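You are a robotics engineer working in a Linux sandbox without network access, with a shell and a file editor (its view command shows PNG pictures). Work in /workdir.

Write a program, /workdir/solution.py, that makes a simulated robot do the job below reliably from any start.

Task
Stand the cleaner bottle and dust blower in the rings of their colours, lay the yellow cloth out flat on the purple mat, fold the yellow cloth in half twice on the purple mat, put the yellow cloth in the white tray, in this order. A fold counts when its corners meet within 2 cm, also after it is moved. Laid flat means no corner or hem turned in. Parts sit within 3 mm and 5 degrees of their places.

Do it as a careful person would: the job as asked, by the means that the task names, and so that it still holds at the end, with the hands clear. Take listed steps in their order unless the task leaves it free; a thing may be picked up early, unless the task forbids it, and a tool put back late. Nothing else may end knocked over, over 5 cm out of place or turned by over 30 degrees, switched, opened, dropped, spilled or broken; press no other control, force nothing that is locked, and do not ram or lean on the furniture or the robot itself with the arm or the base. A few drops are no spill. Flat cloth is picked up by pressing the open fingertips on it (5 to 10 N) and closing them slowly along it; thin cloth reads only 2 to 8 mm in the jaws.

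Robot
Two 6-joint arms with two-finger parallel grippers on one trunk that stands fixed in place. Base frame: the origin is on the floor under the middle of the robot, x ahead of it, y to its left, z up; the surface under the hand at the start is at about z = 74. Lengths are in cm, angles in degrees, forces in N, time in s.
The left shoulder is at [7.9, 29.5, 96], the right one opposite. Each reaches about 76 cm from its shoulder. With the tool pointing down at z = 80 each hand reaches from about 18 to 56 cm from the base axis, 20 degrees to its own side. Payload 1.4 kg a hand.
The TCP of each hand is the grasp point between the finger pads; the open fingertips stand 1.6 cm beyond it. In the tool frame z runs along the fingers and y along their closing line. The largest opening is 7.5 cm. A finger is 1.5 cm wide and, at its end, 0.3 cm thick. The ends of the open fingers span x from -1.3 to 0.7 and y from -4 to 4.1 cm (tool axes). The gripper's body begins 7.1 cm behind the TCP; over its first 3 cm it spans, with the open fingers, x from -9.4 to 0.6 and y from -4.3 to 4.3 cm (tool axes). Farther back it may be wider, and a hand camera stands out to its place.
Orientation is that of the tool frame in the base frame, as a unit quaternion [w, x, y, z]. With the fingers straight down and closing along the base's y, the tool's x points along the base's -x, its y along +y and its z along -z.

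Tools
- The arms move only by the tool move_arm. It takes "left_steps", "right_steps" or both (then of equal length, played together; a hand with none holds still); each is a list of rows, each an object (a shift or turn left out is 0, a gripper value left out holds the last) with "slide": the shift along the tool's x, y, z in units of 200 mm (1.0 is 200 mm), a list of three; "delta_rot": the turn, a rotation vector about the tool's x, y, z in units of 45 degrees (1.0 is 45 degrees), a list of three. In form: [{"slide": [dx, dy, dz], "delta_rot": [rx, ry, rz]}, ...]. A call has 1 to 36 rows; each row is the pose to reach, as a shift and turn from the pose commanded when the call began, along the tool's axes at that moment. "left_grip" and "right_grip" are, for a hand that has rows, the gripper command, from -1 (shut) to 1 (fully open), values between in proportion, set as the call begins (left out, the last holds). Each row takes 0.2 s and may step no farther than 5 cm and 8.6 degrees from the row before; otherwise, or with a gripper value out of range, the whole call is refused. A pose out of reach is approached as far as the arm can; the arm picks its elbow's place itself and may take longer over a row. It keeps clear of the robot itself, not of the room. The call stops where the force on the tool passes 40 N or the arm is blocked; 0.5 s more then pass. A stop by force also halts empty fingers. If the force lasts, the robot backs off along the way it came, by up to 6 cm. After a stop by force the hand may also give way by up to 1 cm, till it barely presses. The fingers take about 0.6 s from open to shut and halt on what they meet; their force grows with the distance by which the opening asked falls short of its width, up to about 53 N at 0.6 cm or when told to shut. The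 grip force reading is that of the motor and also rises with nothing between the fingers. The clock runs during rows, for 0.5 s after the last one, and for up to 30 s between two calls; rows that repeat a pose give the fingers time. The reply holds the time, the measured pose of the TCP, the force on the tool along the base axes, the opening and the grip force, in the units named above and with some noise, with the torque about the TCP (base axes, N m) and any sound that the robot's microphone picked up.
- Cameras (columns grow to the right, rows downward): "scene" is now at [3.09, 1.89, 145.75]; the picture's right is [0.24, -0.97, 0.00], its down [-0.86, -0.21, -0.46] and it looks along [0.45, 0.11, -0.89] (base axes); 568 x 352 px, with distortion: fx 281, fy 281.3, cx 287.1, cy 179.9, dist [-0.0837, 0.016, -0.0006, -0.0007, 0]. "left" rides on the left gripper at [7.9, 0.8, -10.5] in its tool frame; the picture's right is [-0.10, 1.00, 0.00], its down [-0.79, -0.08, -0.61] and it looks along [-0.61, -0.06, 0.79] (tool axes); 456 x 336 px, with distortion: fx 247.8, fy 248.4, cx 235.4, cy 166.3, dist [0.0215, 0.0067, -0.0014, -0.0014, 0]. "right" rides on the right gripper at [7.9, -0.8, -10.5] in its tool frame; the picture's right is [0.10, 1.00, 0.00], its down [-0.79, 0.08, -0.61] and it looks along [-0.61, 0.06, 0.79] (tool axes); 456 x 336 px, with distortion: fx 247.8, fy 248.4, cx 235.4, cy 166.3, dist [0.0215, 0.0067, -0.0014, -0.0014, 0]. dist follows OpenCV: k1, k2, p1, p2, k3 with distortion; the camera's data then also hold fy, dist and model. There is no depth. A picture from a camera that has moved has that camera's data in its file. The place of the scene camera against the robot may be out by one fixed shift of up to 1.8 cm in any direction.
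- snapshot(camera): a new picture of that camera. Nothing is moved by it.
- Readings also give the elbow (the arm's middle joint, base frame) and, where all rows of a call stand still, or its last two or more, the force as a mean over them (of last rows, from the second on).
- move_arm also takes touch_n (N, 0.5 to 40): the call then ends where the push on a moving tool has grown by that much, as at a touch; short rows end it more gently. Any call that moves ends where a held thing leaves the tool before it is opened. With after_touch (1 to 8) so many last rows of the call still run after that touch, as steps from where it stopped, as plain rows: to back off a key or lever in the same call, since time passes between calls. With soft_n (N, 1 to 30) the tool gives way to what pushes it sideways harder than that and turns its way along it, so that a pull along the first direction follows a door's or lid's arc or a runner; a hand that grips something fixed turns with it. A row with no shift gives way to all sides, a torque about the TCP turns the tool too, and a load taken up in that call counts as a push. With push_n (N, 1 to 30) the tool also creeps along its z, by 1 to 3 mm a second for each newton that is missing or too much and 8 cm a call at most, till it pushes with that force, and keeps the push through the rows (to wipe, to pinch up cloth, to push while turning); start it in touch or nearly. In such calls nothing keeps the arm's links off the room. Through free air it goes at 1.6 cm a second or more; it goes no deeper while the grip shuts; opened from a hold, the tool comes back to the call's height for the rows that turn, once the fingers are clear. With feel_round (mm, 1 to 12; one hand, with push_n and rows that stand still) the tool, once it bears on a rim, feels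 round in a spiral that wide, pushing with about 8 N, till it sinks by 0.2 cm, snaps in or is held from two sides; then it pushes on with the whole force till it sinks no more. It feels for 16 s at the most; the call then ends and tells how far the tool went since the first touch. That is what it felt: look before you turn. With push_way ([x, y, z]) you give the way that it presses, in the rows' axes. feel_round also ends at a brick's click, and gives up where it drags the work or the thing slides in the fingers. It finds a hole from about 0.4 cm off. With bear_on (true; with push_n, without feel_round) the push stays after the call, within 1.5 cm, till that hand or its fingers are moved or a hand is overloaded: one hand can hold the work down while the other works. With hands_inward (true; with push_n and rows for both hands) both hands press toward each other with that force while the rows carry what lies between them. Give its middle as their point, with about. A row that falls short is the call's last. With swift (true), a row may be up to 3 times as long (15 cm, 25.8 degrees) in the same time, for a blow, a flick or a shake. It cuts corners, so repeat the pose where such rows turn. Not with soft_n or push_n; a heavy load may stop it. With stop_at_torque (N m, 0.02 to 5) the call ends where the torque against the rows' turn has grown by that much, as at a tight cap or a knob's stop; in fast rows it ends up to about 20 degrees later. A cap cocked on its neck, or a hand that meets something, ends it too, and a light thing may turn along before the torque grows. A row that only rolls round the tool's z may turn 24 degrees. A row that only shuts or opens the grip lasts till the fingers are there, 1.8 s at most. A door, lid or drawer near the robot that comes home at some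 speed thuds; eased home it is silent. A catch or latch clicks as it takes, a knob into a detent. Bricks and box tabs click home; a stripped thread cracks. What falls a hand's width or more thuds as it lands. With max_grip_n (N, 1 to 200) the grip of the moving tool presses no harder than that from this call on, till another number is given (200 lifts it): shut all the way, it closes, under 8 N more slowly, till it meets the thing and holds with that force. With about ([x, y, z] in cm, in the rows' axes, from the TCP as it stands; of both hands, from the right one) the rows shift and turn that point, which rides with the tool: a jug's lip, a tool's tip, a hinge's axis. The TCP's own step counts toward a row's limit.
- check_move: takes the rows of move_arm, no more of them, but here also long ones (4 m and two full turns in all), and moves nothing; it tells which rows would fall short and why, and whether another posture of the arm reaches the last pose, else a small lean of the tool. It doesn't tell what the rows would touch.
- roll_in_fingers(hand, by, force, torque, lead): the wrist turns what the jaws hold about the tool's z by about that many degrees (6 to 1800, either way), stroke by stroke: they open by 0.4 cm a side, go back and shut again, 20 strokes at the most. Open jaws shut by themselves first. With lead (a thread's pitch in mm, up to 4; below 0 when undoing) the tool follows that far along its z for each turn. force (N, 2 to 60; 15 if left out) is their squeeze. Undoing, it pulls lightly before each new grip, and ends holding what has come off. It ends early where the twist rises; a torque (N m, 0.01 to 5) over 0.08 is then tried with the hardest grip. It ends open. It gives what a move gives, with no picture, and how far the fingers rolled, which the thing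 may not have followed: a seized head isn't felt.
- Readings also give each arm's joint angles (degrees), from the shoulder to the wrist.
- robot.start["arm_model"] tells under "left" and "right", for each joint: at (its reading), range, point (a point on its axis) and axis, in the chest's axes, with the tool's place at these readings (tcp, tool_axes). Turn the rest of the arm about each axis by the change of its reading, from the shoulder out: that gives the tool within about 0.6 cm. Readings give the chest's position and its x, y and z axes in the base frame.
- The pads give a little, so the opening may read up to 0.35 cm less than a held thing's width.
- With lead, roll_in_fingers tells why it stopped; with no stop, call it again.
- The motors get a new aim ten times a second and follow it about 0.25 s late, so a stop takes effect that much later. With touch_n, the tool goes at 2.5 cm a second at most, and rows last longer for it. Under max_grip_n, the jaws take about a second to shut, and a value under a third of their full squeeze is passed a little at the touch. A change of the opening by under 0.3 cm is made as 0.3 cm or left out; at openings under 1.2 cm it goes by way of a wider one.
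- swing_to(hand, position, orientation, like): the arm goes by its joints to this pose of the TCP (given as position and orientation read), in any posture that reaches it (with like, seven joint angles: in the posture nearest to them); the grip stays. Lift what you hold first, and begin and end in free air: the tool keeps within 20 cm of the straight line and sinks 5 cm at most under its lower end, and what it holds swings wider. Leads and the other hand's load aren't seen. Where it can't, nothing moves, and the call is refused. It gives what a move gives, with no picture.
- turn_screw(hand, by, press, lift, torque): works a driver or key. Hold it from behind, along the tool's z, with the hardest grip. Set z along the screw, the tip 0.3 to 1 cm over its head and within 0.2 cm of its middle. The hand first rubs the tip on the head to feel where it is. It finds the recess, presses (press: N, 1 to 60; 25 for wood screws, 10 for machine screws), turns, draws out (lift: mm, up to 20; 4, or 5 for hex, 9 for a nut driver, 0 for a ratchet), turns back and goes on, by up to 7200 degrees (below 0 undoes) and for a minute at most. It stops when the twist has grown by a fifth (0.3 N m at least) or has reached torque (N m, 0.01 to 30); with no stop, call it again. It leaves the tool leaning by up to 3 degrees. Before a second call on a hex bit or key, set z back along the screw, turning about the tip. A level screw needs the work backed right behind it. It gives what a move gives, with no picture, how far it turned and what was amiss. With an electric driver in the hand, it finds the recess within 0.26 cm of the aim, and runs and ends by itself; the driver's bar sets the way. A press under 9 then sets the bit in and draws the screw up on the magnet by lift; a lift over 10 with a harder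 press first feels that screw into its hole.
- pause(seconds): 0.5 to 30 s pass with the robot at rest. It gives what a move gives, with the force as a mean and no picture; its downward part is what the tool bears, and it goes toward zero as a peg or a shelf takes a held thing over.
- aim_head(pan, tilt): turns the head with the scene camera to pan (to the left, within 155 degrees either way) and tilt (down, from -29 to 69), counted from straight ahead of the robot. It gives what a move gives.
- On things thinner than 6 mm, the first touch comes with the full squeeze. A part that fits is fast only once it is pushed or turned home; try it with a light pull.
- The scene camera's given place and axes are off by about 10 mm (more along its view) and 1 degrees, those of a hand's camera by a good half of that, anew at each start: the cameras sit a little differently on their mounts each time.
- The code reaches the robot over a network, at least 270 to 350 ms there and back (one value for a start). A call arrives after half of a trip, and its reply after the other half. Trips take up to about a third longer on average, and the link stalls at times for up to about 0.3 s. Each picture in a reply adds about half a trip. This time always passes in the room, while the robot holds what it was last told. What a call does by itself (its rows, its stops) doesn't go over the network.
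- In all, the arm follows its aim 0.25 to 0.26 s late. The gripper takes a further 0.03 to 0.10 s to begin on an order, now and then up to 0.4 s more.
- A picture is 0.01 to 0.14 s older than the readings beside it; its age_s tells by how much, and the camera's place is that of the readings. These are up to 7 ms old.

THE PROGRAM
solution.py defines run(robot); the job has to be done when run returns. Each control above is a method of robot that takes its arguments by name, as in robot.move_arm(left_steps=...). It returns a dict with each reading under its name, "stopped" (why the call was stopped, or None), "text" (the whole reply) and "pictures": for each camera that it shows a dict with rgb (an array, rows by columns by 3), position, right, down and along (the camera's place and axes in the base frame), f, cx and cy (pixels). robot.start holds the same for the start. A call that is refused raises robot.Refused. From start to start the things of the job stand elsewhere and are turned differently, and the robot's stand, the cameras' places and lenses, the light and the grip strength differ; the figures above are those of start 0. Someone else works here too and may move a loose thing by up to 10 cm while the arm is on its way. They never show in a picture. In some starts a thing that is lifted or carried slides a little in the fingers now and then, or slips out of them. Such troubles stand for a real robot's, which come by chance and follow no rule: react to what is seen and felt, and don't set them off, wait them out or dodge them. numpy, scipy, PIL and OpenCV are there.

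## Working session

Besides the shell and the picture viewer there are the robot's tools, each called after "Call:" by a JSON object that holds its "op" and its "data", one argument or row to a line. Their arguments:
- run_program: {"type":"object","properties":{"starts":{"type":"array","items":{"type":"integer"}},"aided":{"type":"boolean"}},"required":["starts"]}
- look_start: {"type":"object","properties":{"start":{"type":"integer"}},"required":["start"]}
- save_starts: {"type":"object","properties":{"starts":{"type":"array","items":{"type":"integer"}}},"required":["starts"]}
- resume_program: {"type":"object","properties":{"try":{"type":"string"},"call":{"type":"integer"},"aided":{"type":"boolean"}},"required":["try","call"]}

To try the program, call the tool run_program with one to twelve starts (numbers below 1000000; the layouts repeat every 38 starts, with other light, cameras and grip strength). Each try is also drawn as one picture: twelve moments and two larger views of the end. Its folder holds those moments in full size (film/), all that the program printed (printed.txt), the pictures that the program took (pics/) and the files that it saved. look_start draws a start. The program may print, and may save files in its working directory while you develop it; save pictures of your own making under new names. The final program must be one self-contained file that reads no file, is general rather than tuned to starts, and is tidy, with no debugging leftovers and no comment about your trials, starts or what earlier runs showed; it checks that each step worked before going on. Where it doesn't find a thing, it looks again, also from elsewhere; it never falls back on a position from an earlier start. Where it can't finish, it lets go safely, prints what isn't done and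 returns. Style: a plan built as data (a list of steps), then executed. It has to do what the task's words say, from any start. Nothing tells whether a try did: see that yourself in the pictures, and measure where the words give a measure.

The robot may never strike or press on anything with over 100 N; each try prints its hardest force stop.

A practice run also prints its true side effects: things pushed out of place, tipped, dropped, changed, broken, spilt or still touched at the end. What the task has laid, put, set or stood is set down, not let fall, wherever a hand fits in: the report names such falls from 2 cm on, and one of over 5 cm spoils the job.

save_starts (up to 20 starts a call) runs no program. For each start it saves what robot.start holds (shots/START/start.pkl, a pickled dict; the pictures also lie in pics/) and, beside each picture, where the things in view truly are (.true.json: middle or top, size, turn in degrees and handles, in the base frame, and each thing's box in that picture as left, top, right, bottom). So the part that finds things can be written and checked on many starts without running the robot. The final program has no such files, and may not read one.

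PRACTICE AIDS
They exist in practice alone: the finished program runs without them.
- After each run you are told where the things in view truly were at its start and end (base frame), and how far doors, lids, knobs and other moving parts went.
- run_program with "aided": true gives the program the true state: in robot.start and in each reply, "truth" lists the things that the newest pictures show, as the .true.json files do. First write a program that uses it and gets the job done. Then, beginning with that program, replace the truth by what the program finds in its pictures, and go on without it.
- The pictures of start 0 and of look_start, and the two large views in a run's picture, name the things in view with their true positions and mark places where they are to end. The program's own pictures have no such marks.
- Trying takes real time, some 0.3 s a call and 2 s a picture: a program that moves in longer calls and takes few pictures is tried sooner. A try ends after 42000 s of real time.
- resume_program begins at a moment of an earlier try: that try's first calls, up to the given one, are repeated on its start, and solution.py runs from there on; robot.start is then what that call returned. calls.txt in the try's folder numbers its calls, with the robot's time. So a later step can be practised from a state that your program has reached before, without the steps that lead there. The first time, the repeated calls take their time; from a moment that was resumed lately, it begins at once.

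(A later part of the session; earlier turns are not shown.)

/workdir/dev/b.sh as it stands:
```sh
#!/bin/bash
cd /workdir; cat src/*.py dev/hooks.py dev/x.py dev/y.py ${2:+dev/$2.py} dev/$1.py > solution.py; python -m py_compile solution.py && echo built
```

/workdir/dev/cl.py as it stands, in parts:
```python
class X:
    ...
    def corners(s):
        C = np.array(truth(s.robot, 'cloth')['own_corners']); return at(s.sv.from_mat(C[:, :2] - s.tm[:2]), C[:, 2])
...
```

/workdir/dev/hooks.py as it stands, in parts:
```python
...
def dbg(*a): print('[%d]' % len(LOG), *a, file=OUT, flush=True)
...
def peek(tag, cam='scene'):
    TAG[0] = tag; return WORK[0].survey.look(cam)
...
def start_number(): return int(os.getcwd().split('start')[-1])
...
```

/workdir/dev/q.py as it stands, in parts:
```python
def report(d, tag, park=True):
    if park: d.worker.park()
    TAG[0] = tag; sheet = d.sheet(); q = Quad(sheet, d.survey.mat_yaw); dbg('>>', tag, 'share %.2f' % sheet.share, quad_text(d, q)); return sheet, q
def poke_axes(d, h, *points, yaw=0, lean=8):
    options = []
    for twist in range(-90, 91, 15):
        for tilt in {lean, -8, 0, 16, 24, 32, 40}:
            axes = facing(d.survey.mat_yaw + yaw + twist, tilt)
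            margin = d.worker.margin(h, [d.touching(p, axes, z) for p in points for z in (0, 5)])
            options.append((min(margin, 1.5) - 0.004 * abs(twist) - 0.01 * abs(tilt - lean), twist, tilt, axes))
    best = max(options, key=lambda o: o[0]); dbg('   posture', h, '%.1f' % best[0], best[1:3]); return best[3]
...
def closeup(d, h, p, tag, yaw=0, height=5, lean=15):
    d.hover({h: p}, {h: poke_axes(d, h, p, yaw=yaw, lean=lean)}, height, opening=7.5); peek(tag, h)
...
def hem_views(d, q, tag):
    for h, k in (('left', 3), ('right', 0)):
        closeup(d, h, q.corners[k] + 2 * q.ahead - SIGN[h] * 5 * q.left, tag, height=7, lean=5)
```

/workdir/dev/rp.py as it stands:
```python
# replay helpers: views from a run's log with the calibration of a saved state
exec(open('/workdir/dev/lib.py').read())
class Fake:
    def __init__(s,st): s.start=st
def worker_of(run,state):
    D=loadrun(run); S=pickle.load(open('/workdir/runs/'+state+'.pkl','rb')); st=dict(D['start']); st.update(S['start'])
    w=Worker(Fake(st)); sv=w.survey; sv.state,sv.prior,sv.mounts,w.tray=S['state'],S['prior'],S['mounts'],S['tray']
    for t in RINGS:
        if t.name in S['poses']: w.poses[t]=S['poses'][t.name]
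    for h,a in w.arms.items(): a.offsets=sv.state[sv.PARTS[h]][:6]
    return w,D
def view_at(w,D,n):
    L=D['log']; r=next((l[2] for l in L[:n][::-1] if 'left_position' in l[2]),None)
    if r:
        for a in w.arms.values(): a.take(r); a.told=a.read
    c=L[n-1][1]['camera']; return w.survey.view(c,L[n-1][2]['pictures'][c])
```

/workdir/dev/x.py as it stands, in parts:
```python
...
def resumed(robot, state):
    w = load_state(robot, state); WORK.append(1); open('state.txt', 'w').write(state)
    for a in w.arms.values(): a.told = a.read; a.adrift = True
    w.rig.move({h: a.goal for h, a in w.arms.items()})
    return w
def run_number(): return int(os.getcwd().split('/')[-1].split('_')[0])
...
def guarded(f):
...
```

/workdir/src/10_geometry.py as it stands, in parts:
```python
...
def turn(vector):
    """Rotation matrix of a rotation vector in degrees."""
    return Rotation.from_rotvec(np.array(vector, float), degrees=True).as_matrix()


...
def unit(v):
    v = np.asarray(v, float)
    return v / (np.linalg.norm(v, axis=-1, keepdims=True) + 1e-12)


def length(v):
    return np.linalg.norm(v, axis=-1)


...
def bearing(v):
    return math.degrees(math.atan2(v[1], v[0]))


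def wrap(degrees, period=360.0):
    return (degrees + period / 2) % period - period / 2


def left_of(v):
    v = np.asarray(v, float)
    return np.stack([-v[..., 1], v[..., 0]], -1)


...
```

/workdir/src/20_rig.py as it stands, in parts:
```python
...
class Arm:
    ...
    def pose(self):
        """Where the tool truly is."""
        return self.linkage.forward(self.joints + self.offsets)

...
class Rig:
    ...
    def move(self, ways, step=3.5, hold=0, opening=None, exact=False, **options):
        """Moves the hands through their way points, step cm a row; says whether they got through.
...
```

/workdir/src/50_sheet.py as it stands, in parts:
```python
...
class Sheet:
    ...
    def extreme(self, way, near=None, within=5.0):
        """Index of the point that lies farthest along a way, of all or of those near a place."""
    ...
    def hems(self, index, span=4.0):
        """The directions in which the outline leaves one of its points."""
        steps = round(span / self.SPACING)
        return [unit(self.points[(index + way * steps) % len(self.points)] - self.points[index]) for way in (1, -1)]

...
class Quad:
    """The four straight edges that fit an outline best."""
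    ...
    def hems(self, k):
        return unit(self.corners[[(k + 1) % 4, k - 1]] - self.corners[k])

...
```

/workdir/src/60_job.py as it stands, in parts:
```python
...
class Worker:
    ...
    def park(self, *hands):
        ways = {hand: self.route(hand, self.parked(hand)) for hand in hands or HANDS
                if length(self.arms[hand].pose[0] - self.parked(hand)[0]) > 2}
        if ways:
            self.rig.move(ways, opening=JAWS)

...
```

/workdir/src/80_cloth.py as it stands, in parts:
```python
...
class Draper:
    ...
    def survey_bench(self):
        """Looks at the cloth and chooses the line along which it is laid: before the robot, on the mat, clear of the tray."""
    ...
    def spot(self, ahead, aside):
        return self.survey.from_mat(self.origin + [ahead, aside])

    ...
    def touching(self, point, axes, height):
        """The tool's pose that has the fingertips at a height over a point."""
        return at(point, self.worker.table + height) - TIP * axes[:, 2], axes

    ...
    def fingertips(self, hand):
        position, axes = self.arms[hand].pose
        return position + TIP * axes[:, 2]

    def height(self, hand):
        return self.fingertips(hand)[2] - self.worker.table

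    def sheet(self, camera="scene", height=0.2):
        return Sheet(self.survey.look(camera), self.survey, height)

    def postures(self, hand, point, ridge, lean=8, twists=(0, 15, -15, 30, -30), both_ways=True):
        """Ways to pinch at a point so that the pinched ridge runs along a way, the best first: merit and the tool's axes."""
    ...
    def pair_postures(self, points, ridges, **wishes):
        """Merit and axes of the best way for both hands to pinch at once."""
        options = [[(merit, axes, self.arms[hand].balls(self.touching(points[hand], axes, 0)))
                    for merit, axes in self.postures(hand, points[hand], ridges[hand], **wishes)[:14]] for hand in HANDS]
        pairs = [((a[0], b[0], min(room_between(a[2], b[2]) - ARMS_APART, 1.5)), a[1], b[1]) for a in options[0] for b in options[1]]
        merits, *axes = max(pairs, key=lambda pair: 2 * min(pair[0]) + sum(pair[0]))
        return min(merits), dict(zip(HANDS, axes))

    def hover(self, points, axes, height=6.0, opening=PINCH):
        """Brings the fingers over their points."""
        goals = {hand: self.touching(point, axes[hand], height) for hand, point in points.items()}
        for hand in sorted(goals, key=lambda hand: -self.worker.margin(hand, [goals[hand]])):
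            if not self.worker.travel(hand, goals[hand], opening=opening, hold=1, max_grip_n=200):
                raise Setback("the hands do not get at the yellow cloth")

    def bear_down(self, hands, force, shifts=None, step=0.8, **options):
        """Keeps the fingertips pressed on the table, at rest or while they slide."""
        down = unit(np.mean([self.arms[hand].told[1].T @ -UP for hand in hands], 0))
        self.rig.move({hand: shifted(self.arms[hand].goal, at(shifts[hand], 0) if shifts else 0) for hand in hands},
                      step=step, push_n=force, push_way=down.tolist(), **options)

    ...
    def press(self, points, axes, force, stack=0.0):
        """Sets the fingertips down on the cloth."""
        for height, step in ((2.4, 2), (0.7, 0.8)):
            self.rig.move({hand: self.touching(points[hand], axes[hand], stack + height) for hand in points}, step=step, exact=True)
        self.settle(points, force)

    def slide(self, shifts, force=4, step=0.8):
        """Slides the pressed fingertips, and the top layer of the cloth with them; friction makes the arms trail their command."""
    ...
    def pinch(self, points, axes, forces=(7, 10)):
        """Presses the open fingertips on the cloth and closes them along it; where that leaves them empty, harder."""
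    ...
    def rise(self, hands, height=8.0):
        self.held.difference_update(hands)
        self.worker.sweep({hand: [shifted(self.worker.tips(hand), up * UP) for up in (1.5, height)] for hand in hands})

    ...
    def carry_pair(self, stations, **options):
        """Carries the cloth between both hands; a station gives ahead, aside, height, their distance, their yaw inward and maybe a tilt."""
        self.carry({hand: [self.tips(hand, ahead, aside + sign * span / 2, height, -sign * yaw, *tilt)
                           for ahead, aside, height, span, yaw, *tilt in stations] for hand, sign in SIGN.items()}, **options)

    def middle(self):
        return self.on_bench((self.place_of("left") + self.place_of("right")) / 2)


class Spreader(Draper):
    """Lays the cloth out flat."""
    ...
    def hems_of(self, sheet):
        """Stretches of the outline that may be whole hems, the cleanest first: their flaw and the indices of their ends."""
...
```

Call:
{"op": "resume_program", "data": {
  "try": "089_start5",
  "call": 155,
  "aided": true
}}

```text
start 5: the program ran to its end; ended at 391 s after 32 calls; force stops 0; side effects: none; picture: runs/095_start5/film.png
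truly, at the start (base frame, cm): blue screen cleaner bottle middle [48.3, 19.9, 81.2], turned -175.0 degrees; red dust blower middle [52.3, 8.8, 80.4], turned -170.0 degrees; yellow cloth middle [49.4, -29.5, 75.9], its own corners [[48.5, -23.5, 74.1], [39.0, -29.7, 74.3], [54.5, -33.4, 74.1], [53.4, -23.1, 75.4]], 24% lying open; purple mat top [59.6, 3.6, 74.0], turned -90.0 degrees; white tray top [41.8, 41.9, 74.4], turned -90.0 degrees; white tray middle [45.6, 41.9, 75.8], turned -90.0 degrees; red-taped hard disk middle [42.6, 69.8, 79.6], turned -90.0 degrees; disk holder middle [42.6, 69.8, 75.6], turned -90.0 degrees; hard disk middle [42.6, 83.2, 80.4], turned -90.0 degrees
truly, at the end (base frame, cm): blue screen cleaner bottle middle [58.2, 47.0, 81.6], turned -140.0 degrees; red dust blower middle [58.2, 36.8, 80.8], turned -137.0 degrees; yellow cloth middle [48.0, -0.1, 74.3], its own corners [[64.9, 17.5, 75.5], [38.6, 7.4, 74.1], [29.6, -17.4, 74.5], [65.3, -16.8, 74.1]], 88% lying open; purple mat top [59.6, 3.6, 74.0], turned -90.0 degrees; white tray top [41.8, 41.9, 74.4], turned -90.0 degrees; white tray middle [45.6, 41.9, 75.8], turned -90.0 degrees; red-taped hard disk middle [42.6, 69.8, 79.6], turned -90.0 degrees; disk holder middle [42.6, 69.8, 75.6], turned -90.0 degrees
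```

```bash
cd /workdir; R=$(ls runs | tail -1); cat runs/$R/dbg.txt | cut -c1-200; python dev/tv.py x.85 c7 $R
```

```text
[2]   <survey_bench> t=345 open 0.95 top 1.7 (65.0 17.3 1.5) (33.6 12.1 0.1) (29.6 -17.5 0.5) (65.3 -16.9 0.1) sides [31.9 29.9 35.7 34.2]
[2] flap [33.58 12.09] [29.28 16.68] 6.296824596572467
[2]    posture left 1.5 (0, 8)
[13]   <in0> t=364 open 0.94 top 1.6 (65.0 17.3 1.5) (34.7 11.1 0.1) (29.6 -17.5 0.5) (65.3 -16.9 0.1) sides [31.  29.1 35.7 34.2]
[13]    finger [33.87 11.8  74.04]
[17]   <in1> t=369 open 0.92 top 1.8 (65.0 17.3 1.5) (35.9 10.0 0.1) (29.6 -17.5 0.5) (65.3 -16.9 0.1) sides [30.  28.2 35.7 34.2]
[17]    finger [35.05 10.54 74.05]
[22]   <in2> t=375 open 0.90 top 2.2 (65.0 17.3 1.5) (37.3 8.5 0.1) (29.6 -17.5 0.5) (65.3 -16.9 0.1) sides [29.1 27.1 35.7 34.2]
[22]    finger [36.43  9.1  74.08]
[27]   <in3> t=380 open 0.88 top 2.3 (64.9 17.4 1.5) (38.5 7.2 0.1) (29.6 -17.5 0.5) (65.3 -16.9 0.1) sides [28.3 26.3 35.7 34.3]
[27]    finger [37.71  7.7  74.1 ]
[28]    posture left 1.5 (0, 15)
[32]   <rolled> t=390 open 0.88 top 2.4 (64.9 17.4 1.5) (38.6 7.3 0.1) (29.6 -17.5 0.5) (65.3 -16.9 0.1) sides [28.2 26.4 35.7 34.3]
[32] >> rolled share 0.90 sides [37.8 35.4 24.4 37.1] ragged 3.2 blunt 2.0 mid [49.8  0.1] yaw -10
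[32] == END t=390
```

View /workdir/view/a.png

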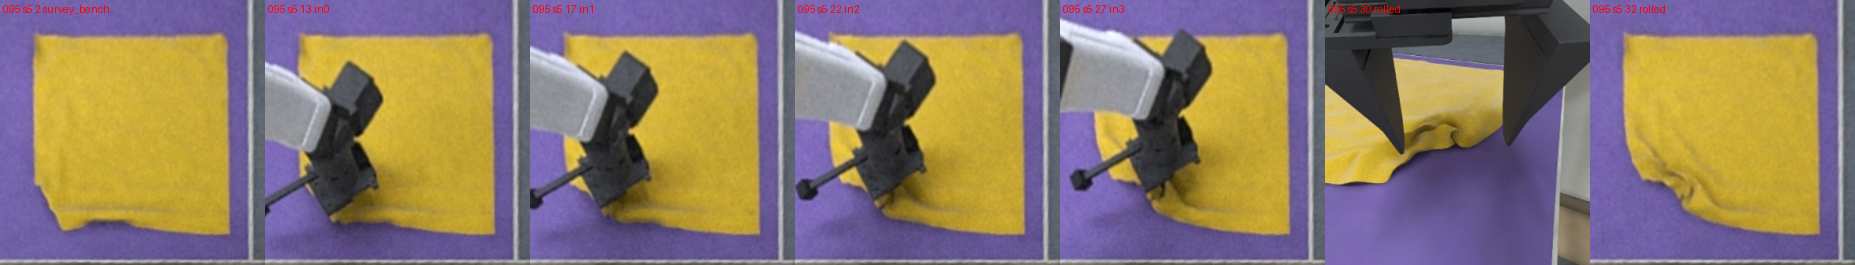

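```bash
cd /workdir && cat >> dev/q.py <<'EOF'
def skim(d, h, a, b, clear=0.25, yaw=0, opening=0, leg=2.0, lean=8):
    axes = poke_axes(d, h, a, b, yaw=yaw, lean=lean); arm = d.arms[h]
    d.hover({h: a}, {h: axes}, 4, opening=opening); d.press({h: a}, {h: axes}, 2); h0 = d.height(h); H = []
    n = math.ceil(length(b - a) / leg); lift = 0.3
    for k in range(n + 1):
        d.rig.move({h: d.touching(a + (b - a) * k / n, axes, h0 + clear + lift)}, step=0.7, hold=1)
        H.append(d.height(h) - h0); lift += 0.7 * (clear - H[-1])
    dbg('   skim', h, 'h0 %.2f' % h0, np.round(H, 2), 'lift %.2f' % lift); d.rise([h], 5)
EOF
cat > dev/e61.py <<'EOF'
def go(robot):
    w = resumed(robot, '089_start%d/stood' % start_number()); d = Spreader(w); sheet = d.survey_bench(); q = Quad(sheet, 0)
    for k, h in ((0, 'right'), (1, 'right'), (2, 'left'), (3, 'left')):
        out = unit(q.corners[k] - q.middle); c = q.corners[k]
        closeup(d, h, c - 1 * out, 'before%d' % k, height=6, lean=15)
        skim(d, h, c - 10 * out, c + 3.5 * out, yaw=wrap(bearing(out) + 90, 180))
        closeup(d, h, c - 1 * out, 'after%d' % k, height=6, lean=15)
        if k in (1, 3): report(d, 'done%d' % k)
run = guarded(go)
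EOF
dev/b.sh e61 q
```

```text
built
```

Call:
{"op": "resume_program", "data": {
  "try": "089_start1",
  "call": 177,
  "aided": true
}}

```text
start 1: the program ran to its end; ended at 549 s after 77 calls; force stops 0; side effects: none; picture: runs/096_start1/film.png
truly, at the start (base frame, cm): blue screen cleaner bottle middle [46.8, 6.0, 81.2], turned 112.0 degrees; red dust blower middle [38.6, 17.0, 80.4], turned -73.0 degrees; yellow cloth middle [43.0, -30.8, 75.8], its own corners [[37.9, -27.2, 74.1], [36.4, -37.6, 74.4], [53.3, -30.5, 74.1], [43.7, -23.0, 74.1]], 26% lying open; purple mat top [49.6, -1.4, 74.0], turned -90.0 degrees; white tray top [31.8, 36.9, 74.4], turned -90.0 degrees; white tray middle [35.6, 36.9, 75.8], turned -90.0 degrees; red-taped hard disk middle [32.6, 64.8, 79.6], turned -90.0 degrees; disk holder middle [32.6, 64.8, 75.6], turned -90.0 degrees; hard disk middle [32.6, 78.2, 80.4], turned -90.0 degrees; blue hold-down bar middle [32.6, 84.8, 86.1], turned -90.0 degrees; disk dock middle [32.6, 84.8, 80.7], turned -90.0 degrees
truly, at the end (base frame, cm): blue screen cleaner bottle middle [48.2, 41.9, 81.6], turned 149.0 degrees; red dust blower middle [47.9, 32.0, 80.8], turned -49.0 degrees; yellow cloth middle [55.7, 0.9, 74.3], its own corners [[63.0, -15.2, 75.0], [68.5, 12.8, 75.4], [39.2, 12.4, 74.3], [38.0, -15.6, 74.1]], 78% lying open; purple mat top [49.6, -1.4, 74.0], turned -90.0 degrees; white tray top [31.8, 36.9, 74.4], turned -90.0 degrees; white tray middle [35.6, 36.9, 75.8], turned -90.0 degrees; red-taped hard disk middle [32.6, 64.8, 79.6], turned -90.0 degrees; disk holder middle [32.6, 64.8, 75.6], turned -90.0 degrees
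```

```bash
cd /workdir; R=$(ls runs | tail -1); cat runs/$R/dbg.txt | cut -c1-200; python dev/tv.py x1 c6 $R
```

```text
[2]   <survey_bench> t=418 open 0.74 top 2.6 (60.4 -16.5 1.3) (62.9 10.2 1.1) (36.7 10.4 0.3) (36.1 -17.6 0.1) sides [26.8 26.2 27.9 24.3]
[2]    posture right 1.5 (0, 15)
[4]    posture right 1.5 (0, 8)
[16]    skim right h0 0.39 [0.2  0.57 0.39 0.27 0.27 0.35 0.37 0.19] lift -0.12
[17]    posture right 1.5 (0, 15)
[19]    posture right 1.3 (0, 32)
[21]    posture right 1.1 (-15, 40)
[34]    skim right h0 0.25 [0.15 0.65 0.46 0.32 0.11 0.25 0.37 0.13] lift -0.01
[35]    posture right 1.3 (0, 32)
[39]   <done1> t=482 open 0.75 top 2.6 (65.1 -19.5 2.0) (62.9 10.2 1.1) (36.7 10.4 0.3) (36.1 -17.6 0.1) sides [29.8 26.2 27.9 29.1]
[39] >> done1 share 0.78 sides [32.6 30.9 30.5 31.5] ragged 0.7 blunt 1.1 mid [51.6 -3.1] yaw 1
[39]    posture left 1.2 (0, 40)
[41]    posture left 1.1 (30, 40)
[54]    skim left h0 0.29 [0.17 0.78 0.44 0.31 0.24 0.23 0.23 0.4 ] lift -0.26
[55]    posture left 1.2 (0, 40)
[57]    posture left 1.5 (0, 15)
[59]    posture left 1.5 (0, 8)
[72]    skim left h0 -0.06 [0.17 0.62 0.34 0.31 0.27 0.27 0.19 0.35] lift -0.07
[73]    posture left 1.5 (0, 15)
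[77]   <done3> t=548 open 0.78 top 3.4 (63.1 -15.2 1.0) (68.4 12.8 1.4) (39.1 12.3 0.3) (38.1 -15.7 0.1) sides [28.5 29.3 28.  25. ]
[77] >> done3 share 0.81 sides [31.2 31.4 33.9 31.4] ragged 1.0 blunt 1.3 mid [54.2 -1. ] yaw -5
[77] == END t=548
```

View /workdir/view/a.png

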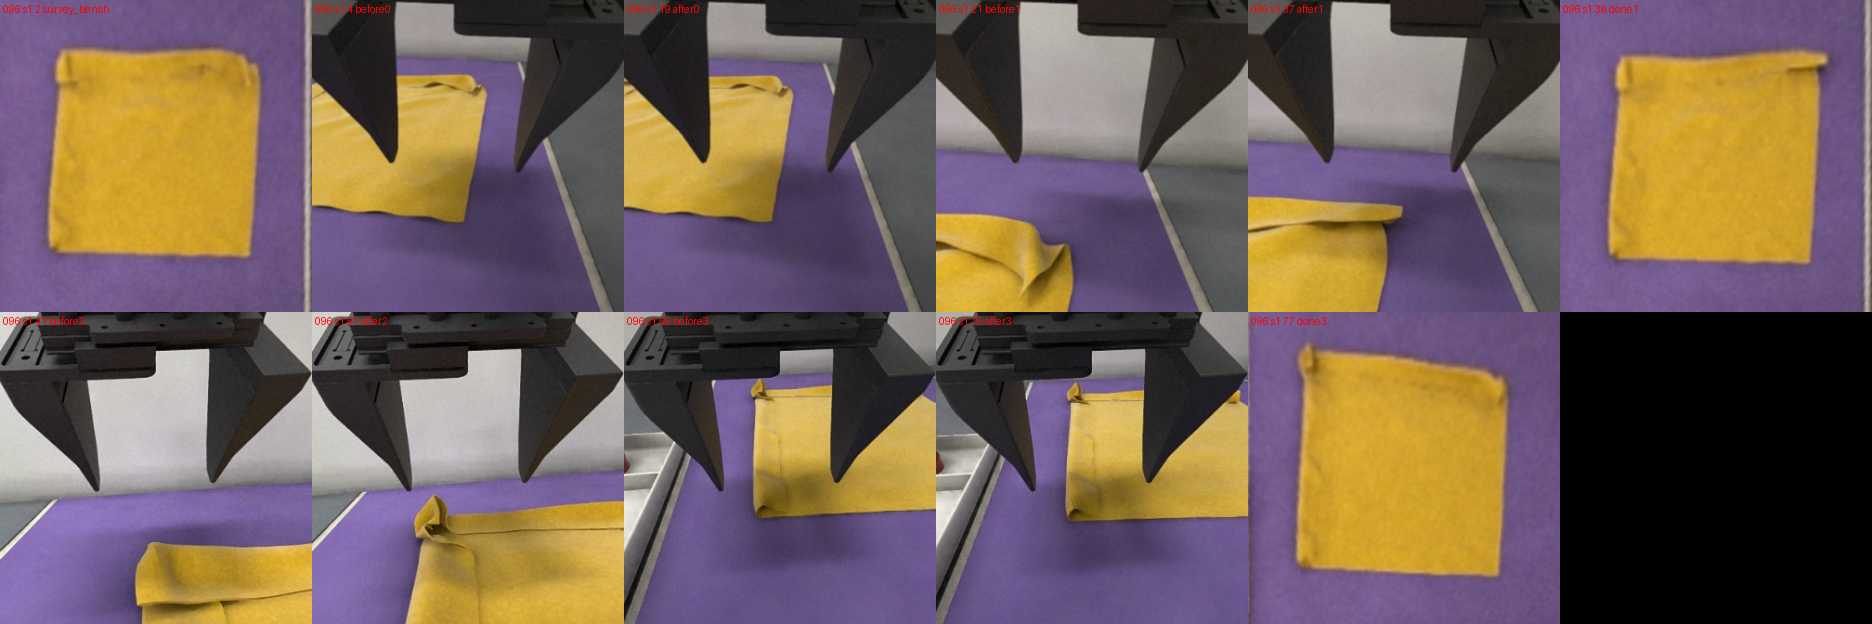

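```bash
cd /workdir && cat >> dev/q.py <<'EOF'
def grip_hem(d, sheet, ends, inset, depth, phi):
    corners = dict(zip(HANDS, sheet.points[ends])); hems = {h: sheet.hems(i, 8) for h, i in zip(HANDS, ends)}
    along = {'left': hems['left'][0], 'right': hems['right'][1]}; inward = {h: SIGN[h] * left_of(along[h]) for h in HANDS}
    ridges = {h: along[h] * math.cos(math.radians(phi)) + inward[h] * math.sin(math.radians(phi)) for h in HANDS}
    points = {h: corners[h] + inset * along[h] + depth * inward[h] for h in HANDS}
    merit, axes = d.pair_postures(points, ridges, twists=(0, 12, -12), both_ways=False); dbg('   merit %.1f' % merit)
    d.hover(points, axes, 4)
    for h in HANDS:
        close = d.sheet(h); out = -unit(along[h] + inward[h]); shift = close.points[close.extreme(out, corners[h])] - corners[h]; dbg('   shift', shift)
        points[h] = points[h] + shift
    d.pinch(points, axes)
    return SIDE - 2 * (inset + 2 * math.sin(math.radians(phi)))
def lay_back(d, span, phi, tilt=0, low=3.5, back=1.3, drag=4.5, looks=True):
    yaw = 90 - phi; end = max(d.near + 11, 35.5); half_way = (d.middle() + [58, 0]) / 2
    def look(tag):
        if looks: peek(tag, 'left')
    d.carry_pair([(*half_way, 20, span - 0.3, yaw), (60, 0, 37, span, yaw), (68, 0, 37, span, yaw)], hold=4); look('hang'); peek('hang')
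    d.carry_pair([(67, 0, 32, span, yaw), (end + 7, 0, 7, span, yaw, tilt), (end, 0, low, span, yaw, tilt)]); look('low')
    d.carry_pair([(end + 0.75 * back, 0, 1, span - 0.3, yaw, tilt), (end + back, 0, 0.6, span - 0.3, yaw)], step=0.8, exact=True)
    d.bear_down(HANDS, 5, hold=3); d.bear_down(HANDS, 5, hold=5, opening=PINCH + 0.6); look('open')
    d.slide({h: d.spot(-drag, (0.6 + 2 * math.sin(math.radians(phi))) * s) - d.spot(0, 0) for h, s in SIGN.items()}); look('slid')
    d.rise(HANDS)
def near_ends(d, sheet):
    return list(d.hems_of(sheet)[0][1:])
EOF
cat > dev/e62.py <<'EOF'
def go(robot):
    w = resumed(robot, '089_start%d/stood' % start_number()); d = Spreader(w); sheet = d.survey_bench()
    inset, depth, phi, kw = [(2.0, 3.2, 0, dict(low=5.5, back=3, drag=6.5, tilt=15)), (2.5, 2.5, 45, dict(low=3, back=0.3, drag=2.5)), (3.2, 1.4, 90, dict(low=3, back=0.3, drag=2.5))][(run_number() - 97) % 3]
    span = grip_hem(d, sheet, near_ends(d, sheet), inset, depth, phi)
    lay_back(d, span + 0.3, phi, **kw); sheet, q = report(d, 'laid'); hem_views(d, q, 'after'); w.park()
run = guarded(go)
EOF
dev/b.sh e62 q
```

```text
built
```

Call:
{"op": "resume_program", "data": {
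  "try": "089_start17",
  "call": 126,
  "aided": true
}}

```text
start 17: the program ran to its end; ended at 338 s after 35 calls; force stops 0; side effects: none; picture: runs/097_start17/film.png
truly, at the start (base frame, cm): blue screen cleaner bottle middle [48.7, -5.1, 81.2], turned -162.0 degrees; red dust blower middle [48.8, 9.2, 80.4], turned 52.0 degrees; yellow cloth middle [52.7, -32.6, 75.7], its own corners [[50.0, -27.2, 74.1], [43.7, -36.0, 74.3], [59.5, -34.9, 74.1], [55.4, -25.3, 74.1]], 26% lying open; purple mat top [54.6, 3.6, 74.0], turned -90.0 degrees; white tray top [36.8, 41.9, 74.4], turned -90.0 degrees; white tray middle [40.6, 41.9, 75.8], turned -90.0 degrees; red-taped hard disk middle [37.6, 69.8, 79.6], turned -90.0 degrees; disk holder middle [37.6, 69.8, 75.6], turned -90.0 degrees; hard disk middle [37.6, 83.2, 80.4], turned -90.0 degrees
truly, at the end (base frame, cm): blue screen cleaner bottle middle [53.0, 47.0, 81.6], turned -99.0 degrees; red dust blower middle [53.1, 36.8, 80.8], turned 82.0 degrees; yellow cloth middle [46.2, -1.9, 74.3], its own corners [[61.7, -21.5, 74.1], [64.9, 13.7, 74.1], [29.7, 17.0, 74.1], [29.2, -17.6, 74.1]], 92% lying open; purple mat top [54.6, 3.6, 74.0], turned -90.0 degrees; white tray top [36.8, 41.9, 74.4], turned -90.0 degrees; white tray middle [40.6, 41.9, 75.8], turned -90.0 degrees; red-taped hard disk middle [37.6, 69.8, 79.6], turned -90.0 degrees; disk holder middle [37.6, 69.8, 75.6], turned -90.0 degrees
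```

Call:
{"op": "resume_program", "data": {
  "try": "089_start17",
  "call": 126,
  "aided": true
}}

```text
start 17: the program ran to its end; ended at 347 s after 43 calls; force stops 0; side effects: none; picture: runs/098_start17/film.png
truly, at the start (base frame, cm): blue screen cleaner bottle middle [48.7, -5.1, 81.2], turned -162.0 degrees; red dust blower middle [48.8, 9.2, 80.4], turned 52.0 degrees; yellow cloth middle [52.7, -32.6, 75.7], its own corners [[50.0, -27.2, 74.1], [43.7, -36.0, 74.3], [59.5, -34.9, 74.1], [55.4, -25.3, 74.1]], 26% lying open; purple mat top [54.6, 3.6, 74.0], turned -90.0 degrees; white tray top [36.8, 41.9, 74.4], turned -90.0 degrees; white tray middle [40.6, 41.9, 75.8], turned -90.0 degrees; red-taped hard disk middle [37.6, 69.8, 79.6], turned -90.0 degrees; disk holder middle [37.6, 69.8, 75.6], turned -90.0 degrees; hard disk middle [37.6, 83.2, 80.4], turned -90.0 degrees
truly, at the end (base frame, cm): blue screen cleaner bottle middle [53.0, 47.0, 81.6], turned -99.0 degrees; red dust blower middle [53.1, 36.8, 80.8], turned 82.0 degrees; yellow cloth middle [49.9, 0.2, 74.1], its own corners [[66.7, -18.1, 74.1], [67.1, 17.4, 74.1], [32.6, 18.0, 74.3], [32.0, -17.4, 74.2]], 98% lying open; purple mat top [54.6, 3.6, 74.0], turned -90.0 degrees; white tray top [36.8, 41.9, 74.4], turned -90.0 degrees; white tray middle [40.6, 41.9, 75.8], turned -90.0 degrees; red-taped hard disk middle [37.6, 69.8, 79.6], turned -90.0 degrees; disk holder middle [37.6, 69.8, 75.6], turned -90.0 degrees
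```

Call:
{"op": "resume_program", "data": {
  "try": "089_start17",
  "call": 126,
  "aided": true
}}

```text
start 17: the program ran to its end; ended at 334 s after 35 calls; force stops 0; side effects: none; picture: runs/099_start17/film.png
truly, at the start (base frame, cm): blue screen cleaner bottle middle [48.7, -5.1, 81.2], turned -162.0 degrees; red dust blower middle [48.8, 9.2, 80.4], turned 52.0 degrees; yellow cloth middle [52.7, -32.6, 75.7], its own corners [[50.0, -27.2, 74.1], [43.7, -36.0, 74.3], [59.5, -34.9, 74.1], [55.4, -25.3, 74.1]], 26% lying open; purple mat top [54.6, 3.6, 74.0], turned -90.0 degrees; white tray top [36.8, 41.9, 74.4], turned -90.0 degrees; white tray middle [40.6, 41.9, 75.8], turned -90.0 degrees; red-taped hard disk middle [37.6, 69.8, 79.6], turned -90.0 degrees; disk holder middle [37.6, 69.8, 75.6], turned -90.0 degrees; hard disk middle [37.6, 83.2, 80.4], turned -90.0 degrees
truly, at the end (base frame, cm): blue screen cleaner bottle middle [53.0, 47.0, 81.6], turned -99.0 degrees; red dust blower middle [53.1, 36.8, 80.8], turned 82.0 degrees; yellow cloth middle [50.3, 0.1, 74.3], its own corners [[67.1, -18.5, 74.1], [66.6, 16.3, 74.2], [33.5, 18.4, 75.2], [33.7, -16.5, 74.1]], 92% lying open; purple mat top [54.6, 3.6, 74.0], turned -90.0 degrees; white tray top [36.8, 41.9, 74.4], turned -90.0 degrees; white tray middle [40.6, 41.9, 75.8], turned -90.0 degrees; red-taped hard disk middle [37.6, 69.8, 79.6], turned -90.0 degrees; disk holder middle [37.6, 69.8, 75.6], turned -90.0 degrees
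```

```bash
cd /workdir; R=$(ls runs | tail -3); for r in $R; do grep -v "posture\|hems" runs/$r/dbg.txt | cut -c1-200; done; python dev/tv.py x.75 c8 $R hang low open slid laid after
```

```text
[2]   <survey_bench> t=263 open 0.75 top 2.9 (62.1 -18.5 0.6) (60.0 13.7 0.6) (43.7 22.8 0.1) (35.5 -11.6 0.1) sides [32.3 18.7 35.4 27.4]
[2]    merit 1.5
[5]    shift [0.49 0.67]
[6]    shift [-0.4   0.02]
[12]    pinched left [46.5 20.8] yaw -106 lean 8 gap 0.29 right [39.1 -9.6] yaw 80 lean 8 gap 0.26
[15]   <hang> t=294 open 0.10 top 38.4 (69.8 -18.3 6.4) (69.1 15.8 7.5) (67.5 16.4 35.5) (67.8 -18.2 34.7) sides [34.1 28.1 34.6 28.4]
[30]   <laid> t=325 open 0.92 top 3.0 (60.6 -22.0 0.1) (64.2 13.2 0.1) (29.0 16.8 0.1) (28.2 -17.8 0.1) sides [35.3 35.4 34.6 32.7]
[30] >> laid share 0.92 sides [31.1 35.2 34.5 35.8] ragged 1.9 blunt 0.6 mid [46.5 -2. ] yaw -2
[35] == END t=338
[2]   <survey_bench> t=263 open 0.75 top 2.9 (62.1 -18.5 0.6) (60.0 13.7 0.6) (43.7 22.8 0.1) (35.5 -11.6 0.1) sides [32.3 18.7 35.4 27.4]
[2]    merit 1.5
[5]    shift [0.23 0.5 ]
[6]    shift [-0.5   0.08]
[12]    STOPPED stopped in row 2 (right hand): the held thing left the tool; the commanded pose is now the measured one
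[20]    pinched left [45.5 20.4] yaw -61 lean 8 gap 0.23 right [38.4 -9. ] yaw 36 lean 8 gap 0.23
[23]   <hang> t=306 open 0.13 top 39.8 (69.2 -16.4 7.1) (69.2 17.7 10.7) (65.1 15.3 35.8) (65.1 -15.8 35.4) sides [34.3 25.5 31.1 28.6]
[38]   <laid> t=334 open 0.98 top 1.0 (65.7 -18.7 0.1) (66.4 16.8 0.1) (31.9 17.8 0.3) (31.0 -17.6 0.2) sides [35.5 34.5 35.4 34.7]
[38] >> laid share 0.99 sides [35.5 35.2 34.6 35.7] ragged 0.7 blunt 0.9 mid [49.2  0.4] yaw -1
[43] == END t=347
[2]   <survey_bench> t=263 open 0.75 top 2.9 (62.1 -18.5 0.6) (60.0 13.7 0.6) (43.7 22.8 0.1) (35.5 -11.6 0.1) sides [32.3 18.7 35.4 27.4]
[2]    merit 1.5
[5]    shift [0.27 0.3 ]
[6]    shift [-0.42  0.01]
[12]    pinched left [44.3 19.8] yaw -16 lean 8 gap 0.26 right [37.5 -8.2] yaw -9 lean 8 gap 0.26
[15]   <hang> t=293 open 0.13 top 38.8 (67.7 -19.8 7.6) (68.3 14.7 7.5) (67.6 11.2 34.7) (67.5 -13.7 34.5) sides [34.5 27.4 24.9 27.6]
[30]   <laid> t=320 open 0.92 top 1.9 (66.1 -19.1 0.1) (65.9 15.7 0.2) (32.8 18.1 1.2) (32.7 -16.8 0.1) sides [34.8 33.2 34.9 33.5]
[30] >> laid share 0.94 sides [34.4 34.5 34.2 34.3] ragged 0.6 blunt 0.8 mid [49.6  0. ] yaw 1
[35] == END t=334
```

View /workdir/view/a.png

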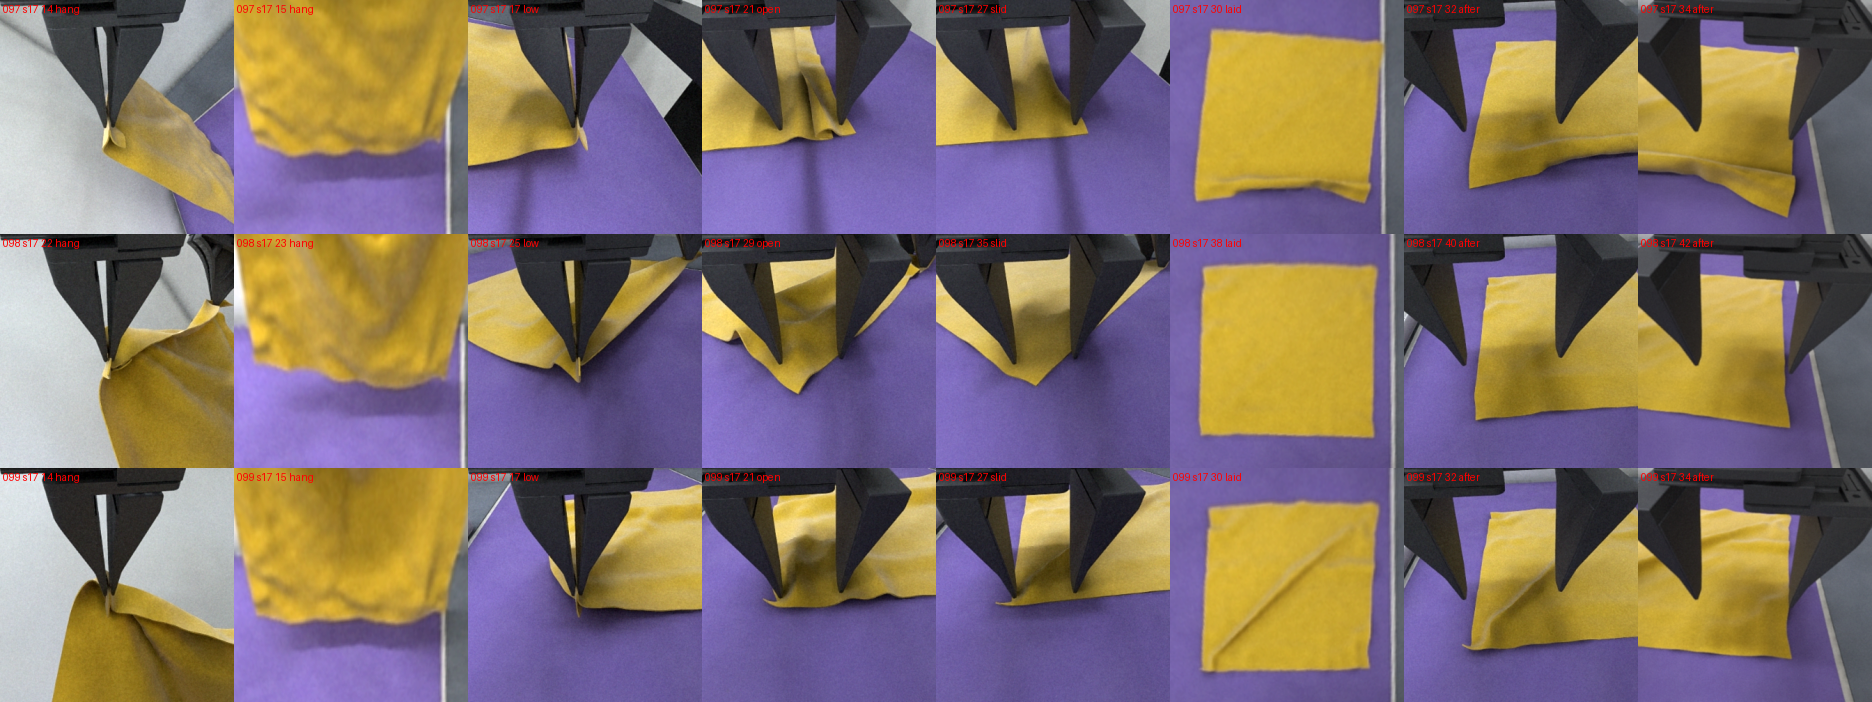

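```bash
cd /workdir && ls runs | tail -2 && cat >> dev/q.py <<'EOF'
def smooth_out(d, h, start, out, roll=1.5, force=5, tag=None):
    merit, axes = d.postures(h, start + 3 * out, left_of(out), twists=(0, 15, -15, 30, -30))[0]
    way = unit(axes[:2, 1]) * np.sign(axes[:2, 1] @ out); axes = turn(at(left_of(way), 0) * -roll) @ axes
    d.hover({h: start}, {h: axes}, 4, opening=0); d.press({h: start}, {h: axes}, force)
    if tag: peek(tag, h)
    for opening in (2.5, 5, 7.5):
        d.bear_down([h], force, {h: start + opening / 2 * way - d.fingertips(h)[:2]}, step=0.7, hold=1, opening=opening)
        if tag and opening > 3: peek(tag, h)
    y = d.arms[h].pose[1][:, 1]; dbg('   smoothed', h, 'merit %.1f' % merit, 'off', (d.fingertips(h)[:2] - start - 3.75 * way).round(1), 'outer up %.2f' % (7.5 * y[2] * np.sign(y[:2] @ way)), 'gap', d.arms[h].gap)
    d.rise([h], 5)
EOF
cat > dev/e63.py <<'EOF'
def go(robot):
    w = resumed(robot, '089_start%d/stood' % start_number()); d = Spreader(w); sheet = d.survey_bench(); q = Quad(sheet, 0)
    if start_number() == 1:
        for k, (h, share) in enumerate((('left', 0.5), ('left', 0.25), ('left', 0.75))):
            smooth_out(d, h, q.corners[3] + share * (q.corners[2] - q.corners[3]) - 4.6 * q.left, q.left, tag='left%d' % k)
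        report(d, 'left')
        for k, (h, share) in enumerate((('left', 0.7), ('right', 0.3))):
            smooth_out(d, h, q.corners[1] + share * (q.corners[2] - q.corners[1]) - 4.6 * q.ahead, q.ahead, tag='far%d' % k)
        report(d, 'far')
    else:
        for k, h in ((1, 'right'), (2, 'left')):
            out = unit(q.corners[k] - q.middle); smooth_out(d, h, q.corners[k] - 7 * out, out, tag='c%d' % k)
        report(d, 'far')
run = guarded(go)
EOF
dev/b.sh e63 q
```

```text
098_start17
099_start17
built
```

Call:
{"op": "resume_program", "data": {
  "try": "089_start1",
  "call": 177,
  "aided": true
}}

```text
start 1: the program ran to its end; ended at 518 s after 66 calls; force stops 0; side effects: none; picture: runs/100_start1/film.png
truly, at the start (base frame, cm): blue screen cleaner bottle middle [46.8, 6.0, 81.2], turned 112.0 degrees; red dust blower middle [38.6, 17.0, 80.4], turned -73.0 degrees; yellow cloth middle [43.0, -30.8, 75.8], its own corners [[37.9, -27.2, 74.1], [36.4, -37.6, 74.4], [53.3, -30.5, 74.1], [43.7, -23.0, 74.1]], 26% lying open; purple mat top [49.6, -1.4, 74.0], turned -90.0 degrees; white tray top [31.8, 36.9, 74.4], turned -90.0 degrees; white tray middle [35.6, 36.9, 75.8], turned -90.0 degrees; red-taped hard disk middle [32.6, 64.8, 79.6], turned -90.0 degrees; disk holder middle [32.6, 64.8, 75.6], turned -90.0 degrees; hard disk middle [32.6, 78.2, 80.4], turned -90.0 degrees; blue hold-down bar middle [32.6, 84.8, 86.1], turned -90.0 degrees; disk dock middle [32.6, 84.8, 80.7], turned -90.0 degrees
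truly, at the end (base frame, cm): blue screen cleaner bottle middle [48.2, 41.9, 81.6], turned 149.0 degrees; red dust blower middle [47.9, 32.0, 80.8], turned -49.0 degrees; yellow cloth middle [53.3, 0.1, 74.3], its own corners [[58.6, -15.9, 75.3], [69.7, 14.0, 75.3], [38.2, 19.3, 75.5], [35.5, -15.7, 74.1]], 85% lying open; purple mat top [49.6, -1.4, 74.0], turned -90.0 degrees; white tray top [31.8, 36.9, 74.4], turned -90.0 degrees; white tray middle [35.6, 36.9, 75.8], turned -90.0 degrees; red-taped hard disk middle [32.6, 64.8, 79.6], turned -90.0 degrees; disk holder middle [32.6, 64.8, 75.6], turned -90.0 degrees; hard disk middle [32.6, 78.2, 80.4], turned -90.0 degrees
```

Call:
{"op": "resume_program", "data": {
  "try": "089_start13",
  "call": 189,
  "aided": true
}}

```text
start 13: the program ran to its end; ended at 498 s after 28 calls; force stops 0; side effects: none; picture: runs/101_start13/film.png
truly, at the start (base frame, cm): blue screen cleaner bottle middle [42.1, 4.7, 81.2], turned -74.0 degrees; red dust blower middle [52.4, 14.5, 80.4], turned 80.0 degrees; yellow cloth middle [39.1, -29.8, 75.9], its own corners [[33.8, -26.7, 74.1], [32.7, -36.9, 74.1], [44.0, -30.2, 74.1], [38.2, -20.1, 74.1]], 26% lying open; purple mat top [54.6, 8.6, 74.0], turned -90.0 degrees; white tray top [36.8, 46.9, 74.4], turned -90.0 degrees; white tray middle [40.6, 46.9, 75.8], turned -90.0 degrees
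truly, at the end (base frame, cm): blue screen cleaner bottle middle [53.2, 51.9, 81.6], turned -13.0 degrees; red dust blower middle [53.1, 41.8, 80.8], turned 143.0 degrees; yellow cloth middle [45.9, 3.5, 74.3], its own corners [[63.0, -14.8, 74.2], [28.0, -12.6, 74.3], [28.2, 21.2, 74.2], [62.1, 19.5, 75.5]], 93% lying open; purple mat top [54.6, 8.6, 74.0], turned -90.0 degrees; white tray top [36.8, 46.9, 74.4], turned -90.0 degrees; white tray middle [40.6, 46.9, 75.8], turned -90.0 degrees
```

```bash
cd /workdir; R=$(ls runs | tail -2); for r in $R; do grep -v "posture\|hems" runs/$r/dbg.txt | cut -c1-200; done; python dev/tv.py x.66 c9 $R
```

```text
[2]   <survey_bench> t=418 open 0.74 top 2.6 (60.4 -16.5 1.3) (62.9 10.2 1.1) (36.7 10.4 0.3) (36.1 -17.6 0.1) sides [26.8 26.2 27.9 24.3]
[13]    smoothed left merit 1.3 off [ 0.1 -0.4] outer up -0.02 gap 7.46
[25]    smoothed left merit 1.3 off [ 0.1 -0.5] outer up -0.08 gap 7.46
[37]    smoothed left merit 1.2 off [ 0.4 -0.4] outer up -0.02 gap 7.46
[40]   <left> t=474 open 0.81 top 2.6 (59.5 -16.1 1.0) (62.8 11.8 0.7) (38.1 19.2 1.5) (35.6 -15.9 0.1) sides [28.1 25.8 35.1 23.9]
[40] >> left share 0.84 sides [31.6 31.7 30.9 36.7] ragged 1.6 blunt 2.3 mid [51.4 -0.3] yaw -3
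[51]    smoothed left merit -7.0 off [-0.  -0.2] outer up 0.11 gap 7.5
[63]    smoothed right merit -0.2 off [-0.1  0. ] outer up -0.08 gap 7.5
[66]   <far> t=518 open 0.85 top 1.8 (58.7 -15.9 1.3) (69.6 14.0 1.3) (38.1 19.2 1.5) (35.6 -15.9 0.1) sides [31.9 31.9 35.1 23.1]
[66] >> far share 0.88 sides [29.3 33.1 35.3 36.2] ragged 1.3 blunt 1.8 mid [52.  -0.2] yaw -9
[66] == END t=518
[2]   <survey_bench> t=455 open 0.94 top 2.5 (62.7 -14.6 0.7) (27.6 -12.3 0.3) (28.0 21.4 0.2) (61.5 19.1 1.2) sides [35.2 33.7 33.6 33.7]
[13]    smoothed right merit 1.3 off [0.2 0.2] outer up 0.05 gap 7.49
[25]    smoothed left merit 1.2 off [-0.1 -0.4] outer up -0.11 gap 7.49
[28]   <far> t=497 open 0.93 top 2.4 (62.8 -14.7 0.2) (27.8 -12.4 0.3) (28.0 21.4 0.2) (61.9 19.6 1.5) sides [35.1 33.8 34.  34.3]
[28] >> far share 0.92 sides [34.7 34.1 33.5 35.1] ragged 2.3 blunt 0.9 mid [45.9 -0.7] yaw -0
[28] == END t=497
```

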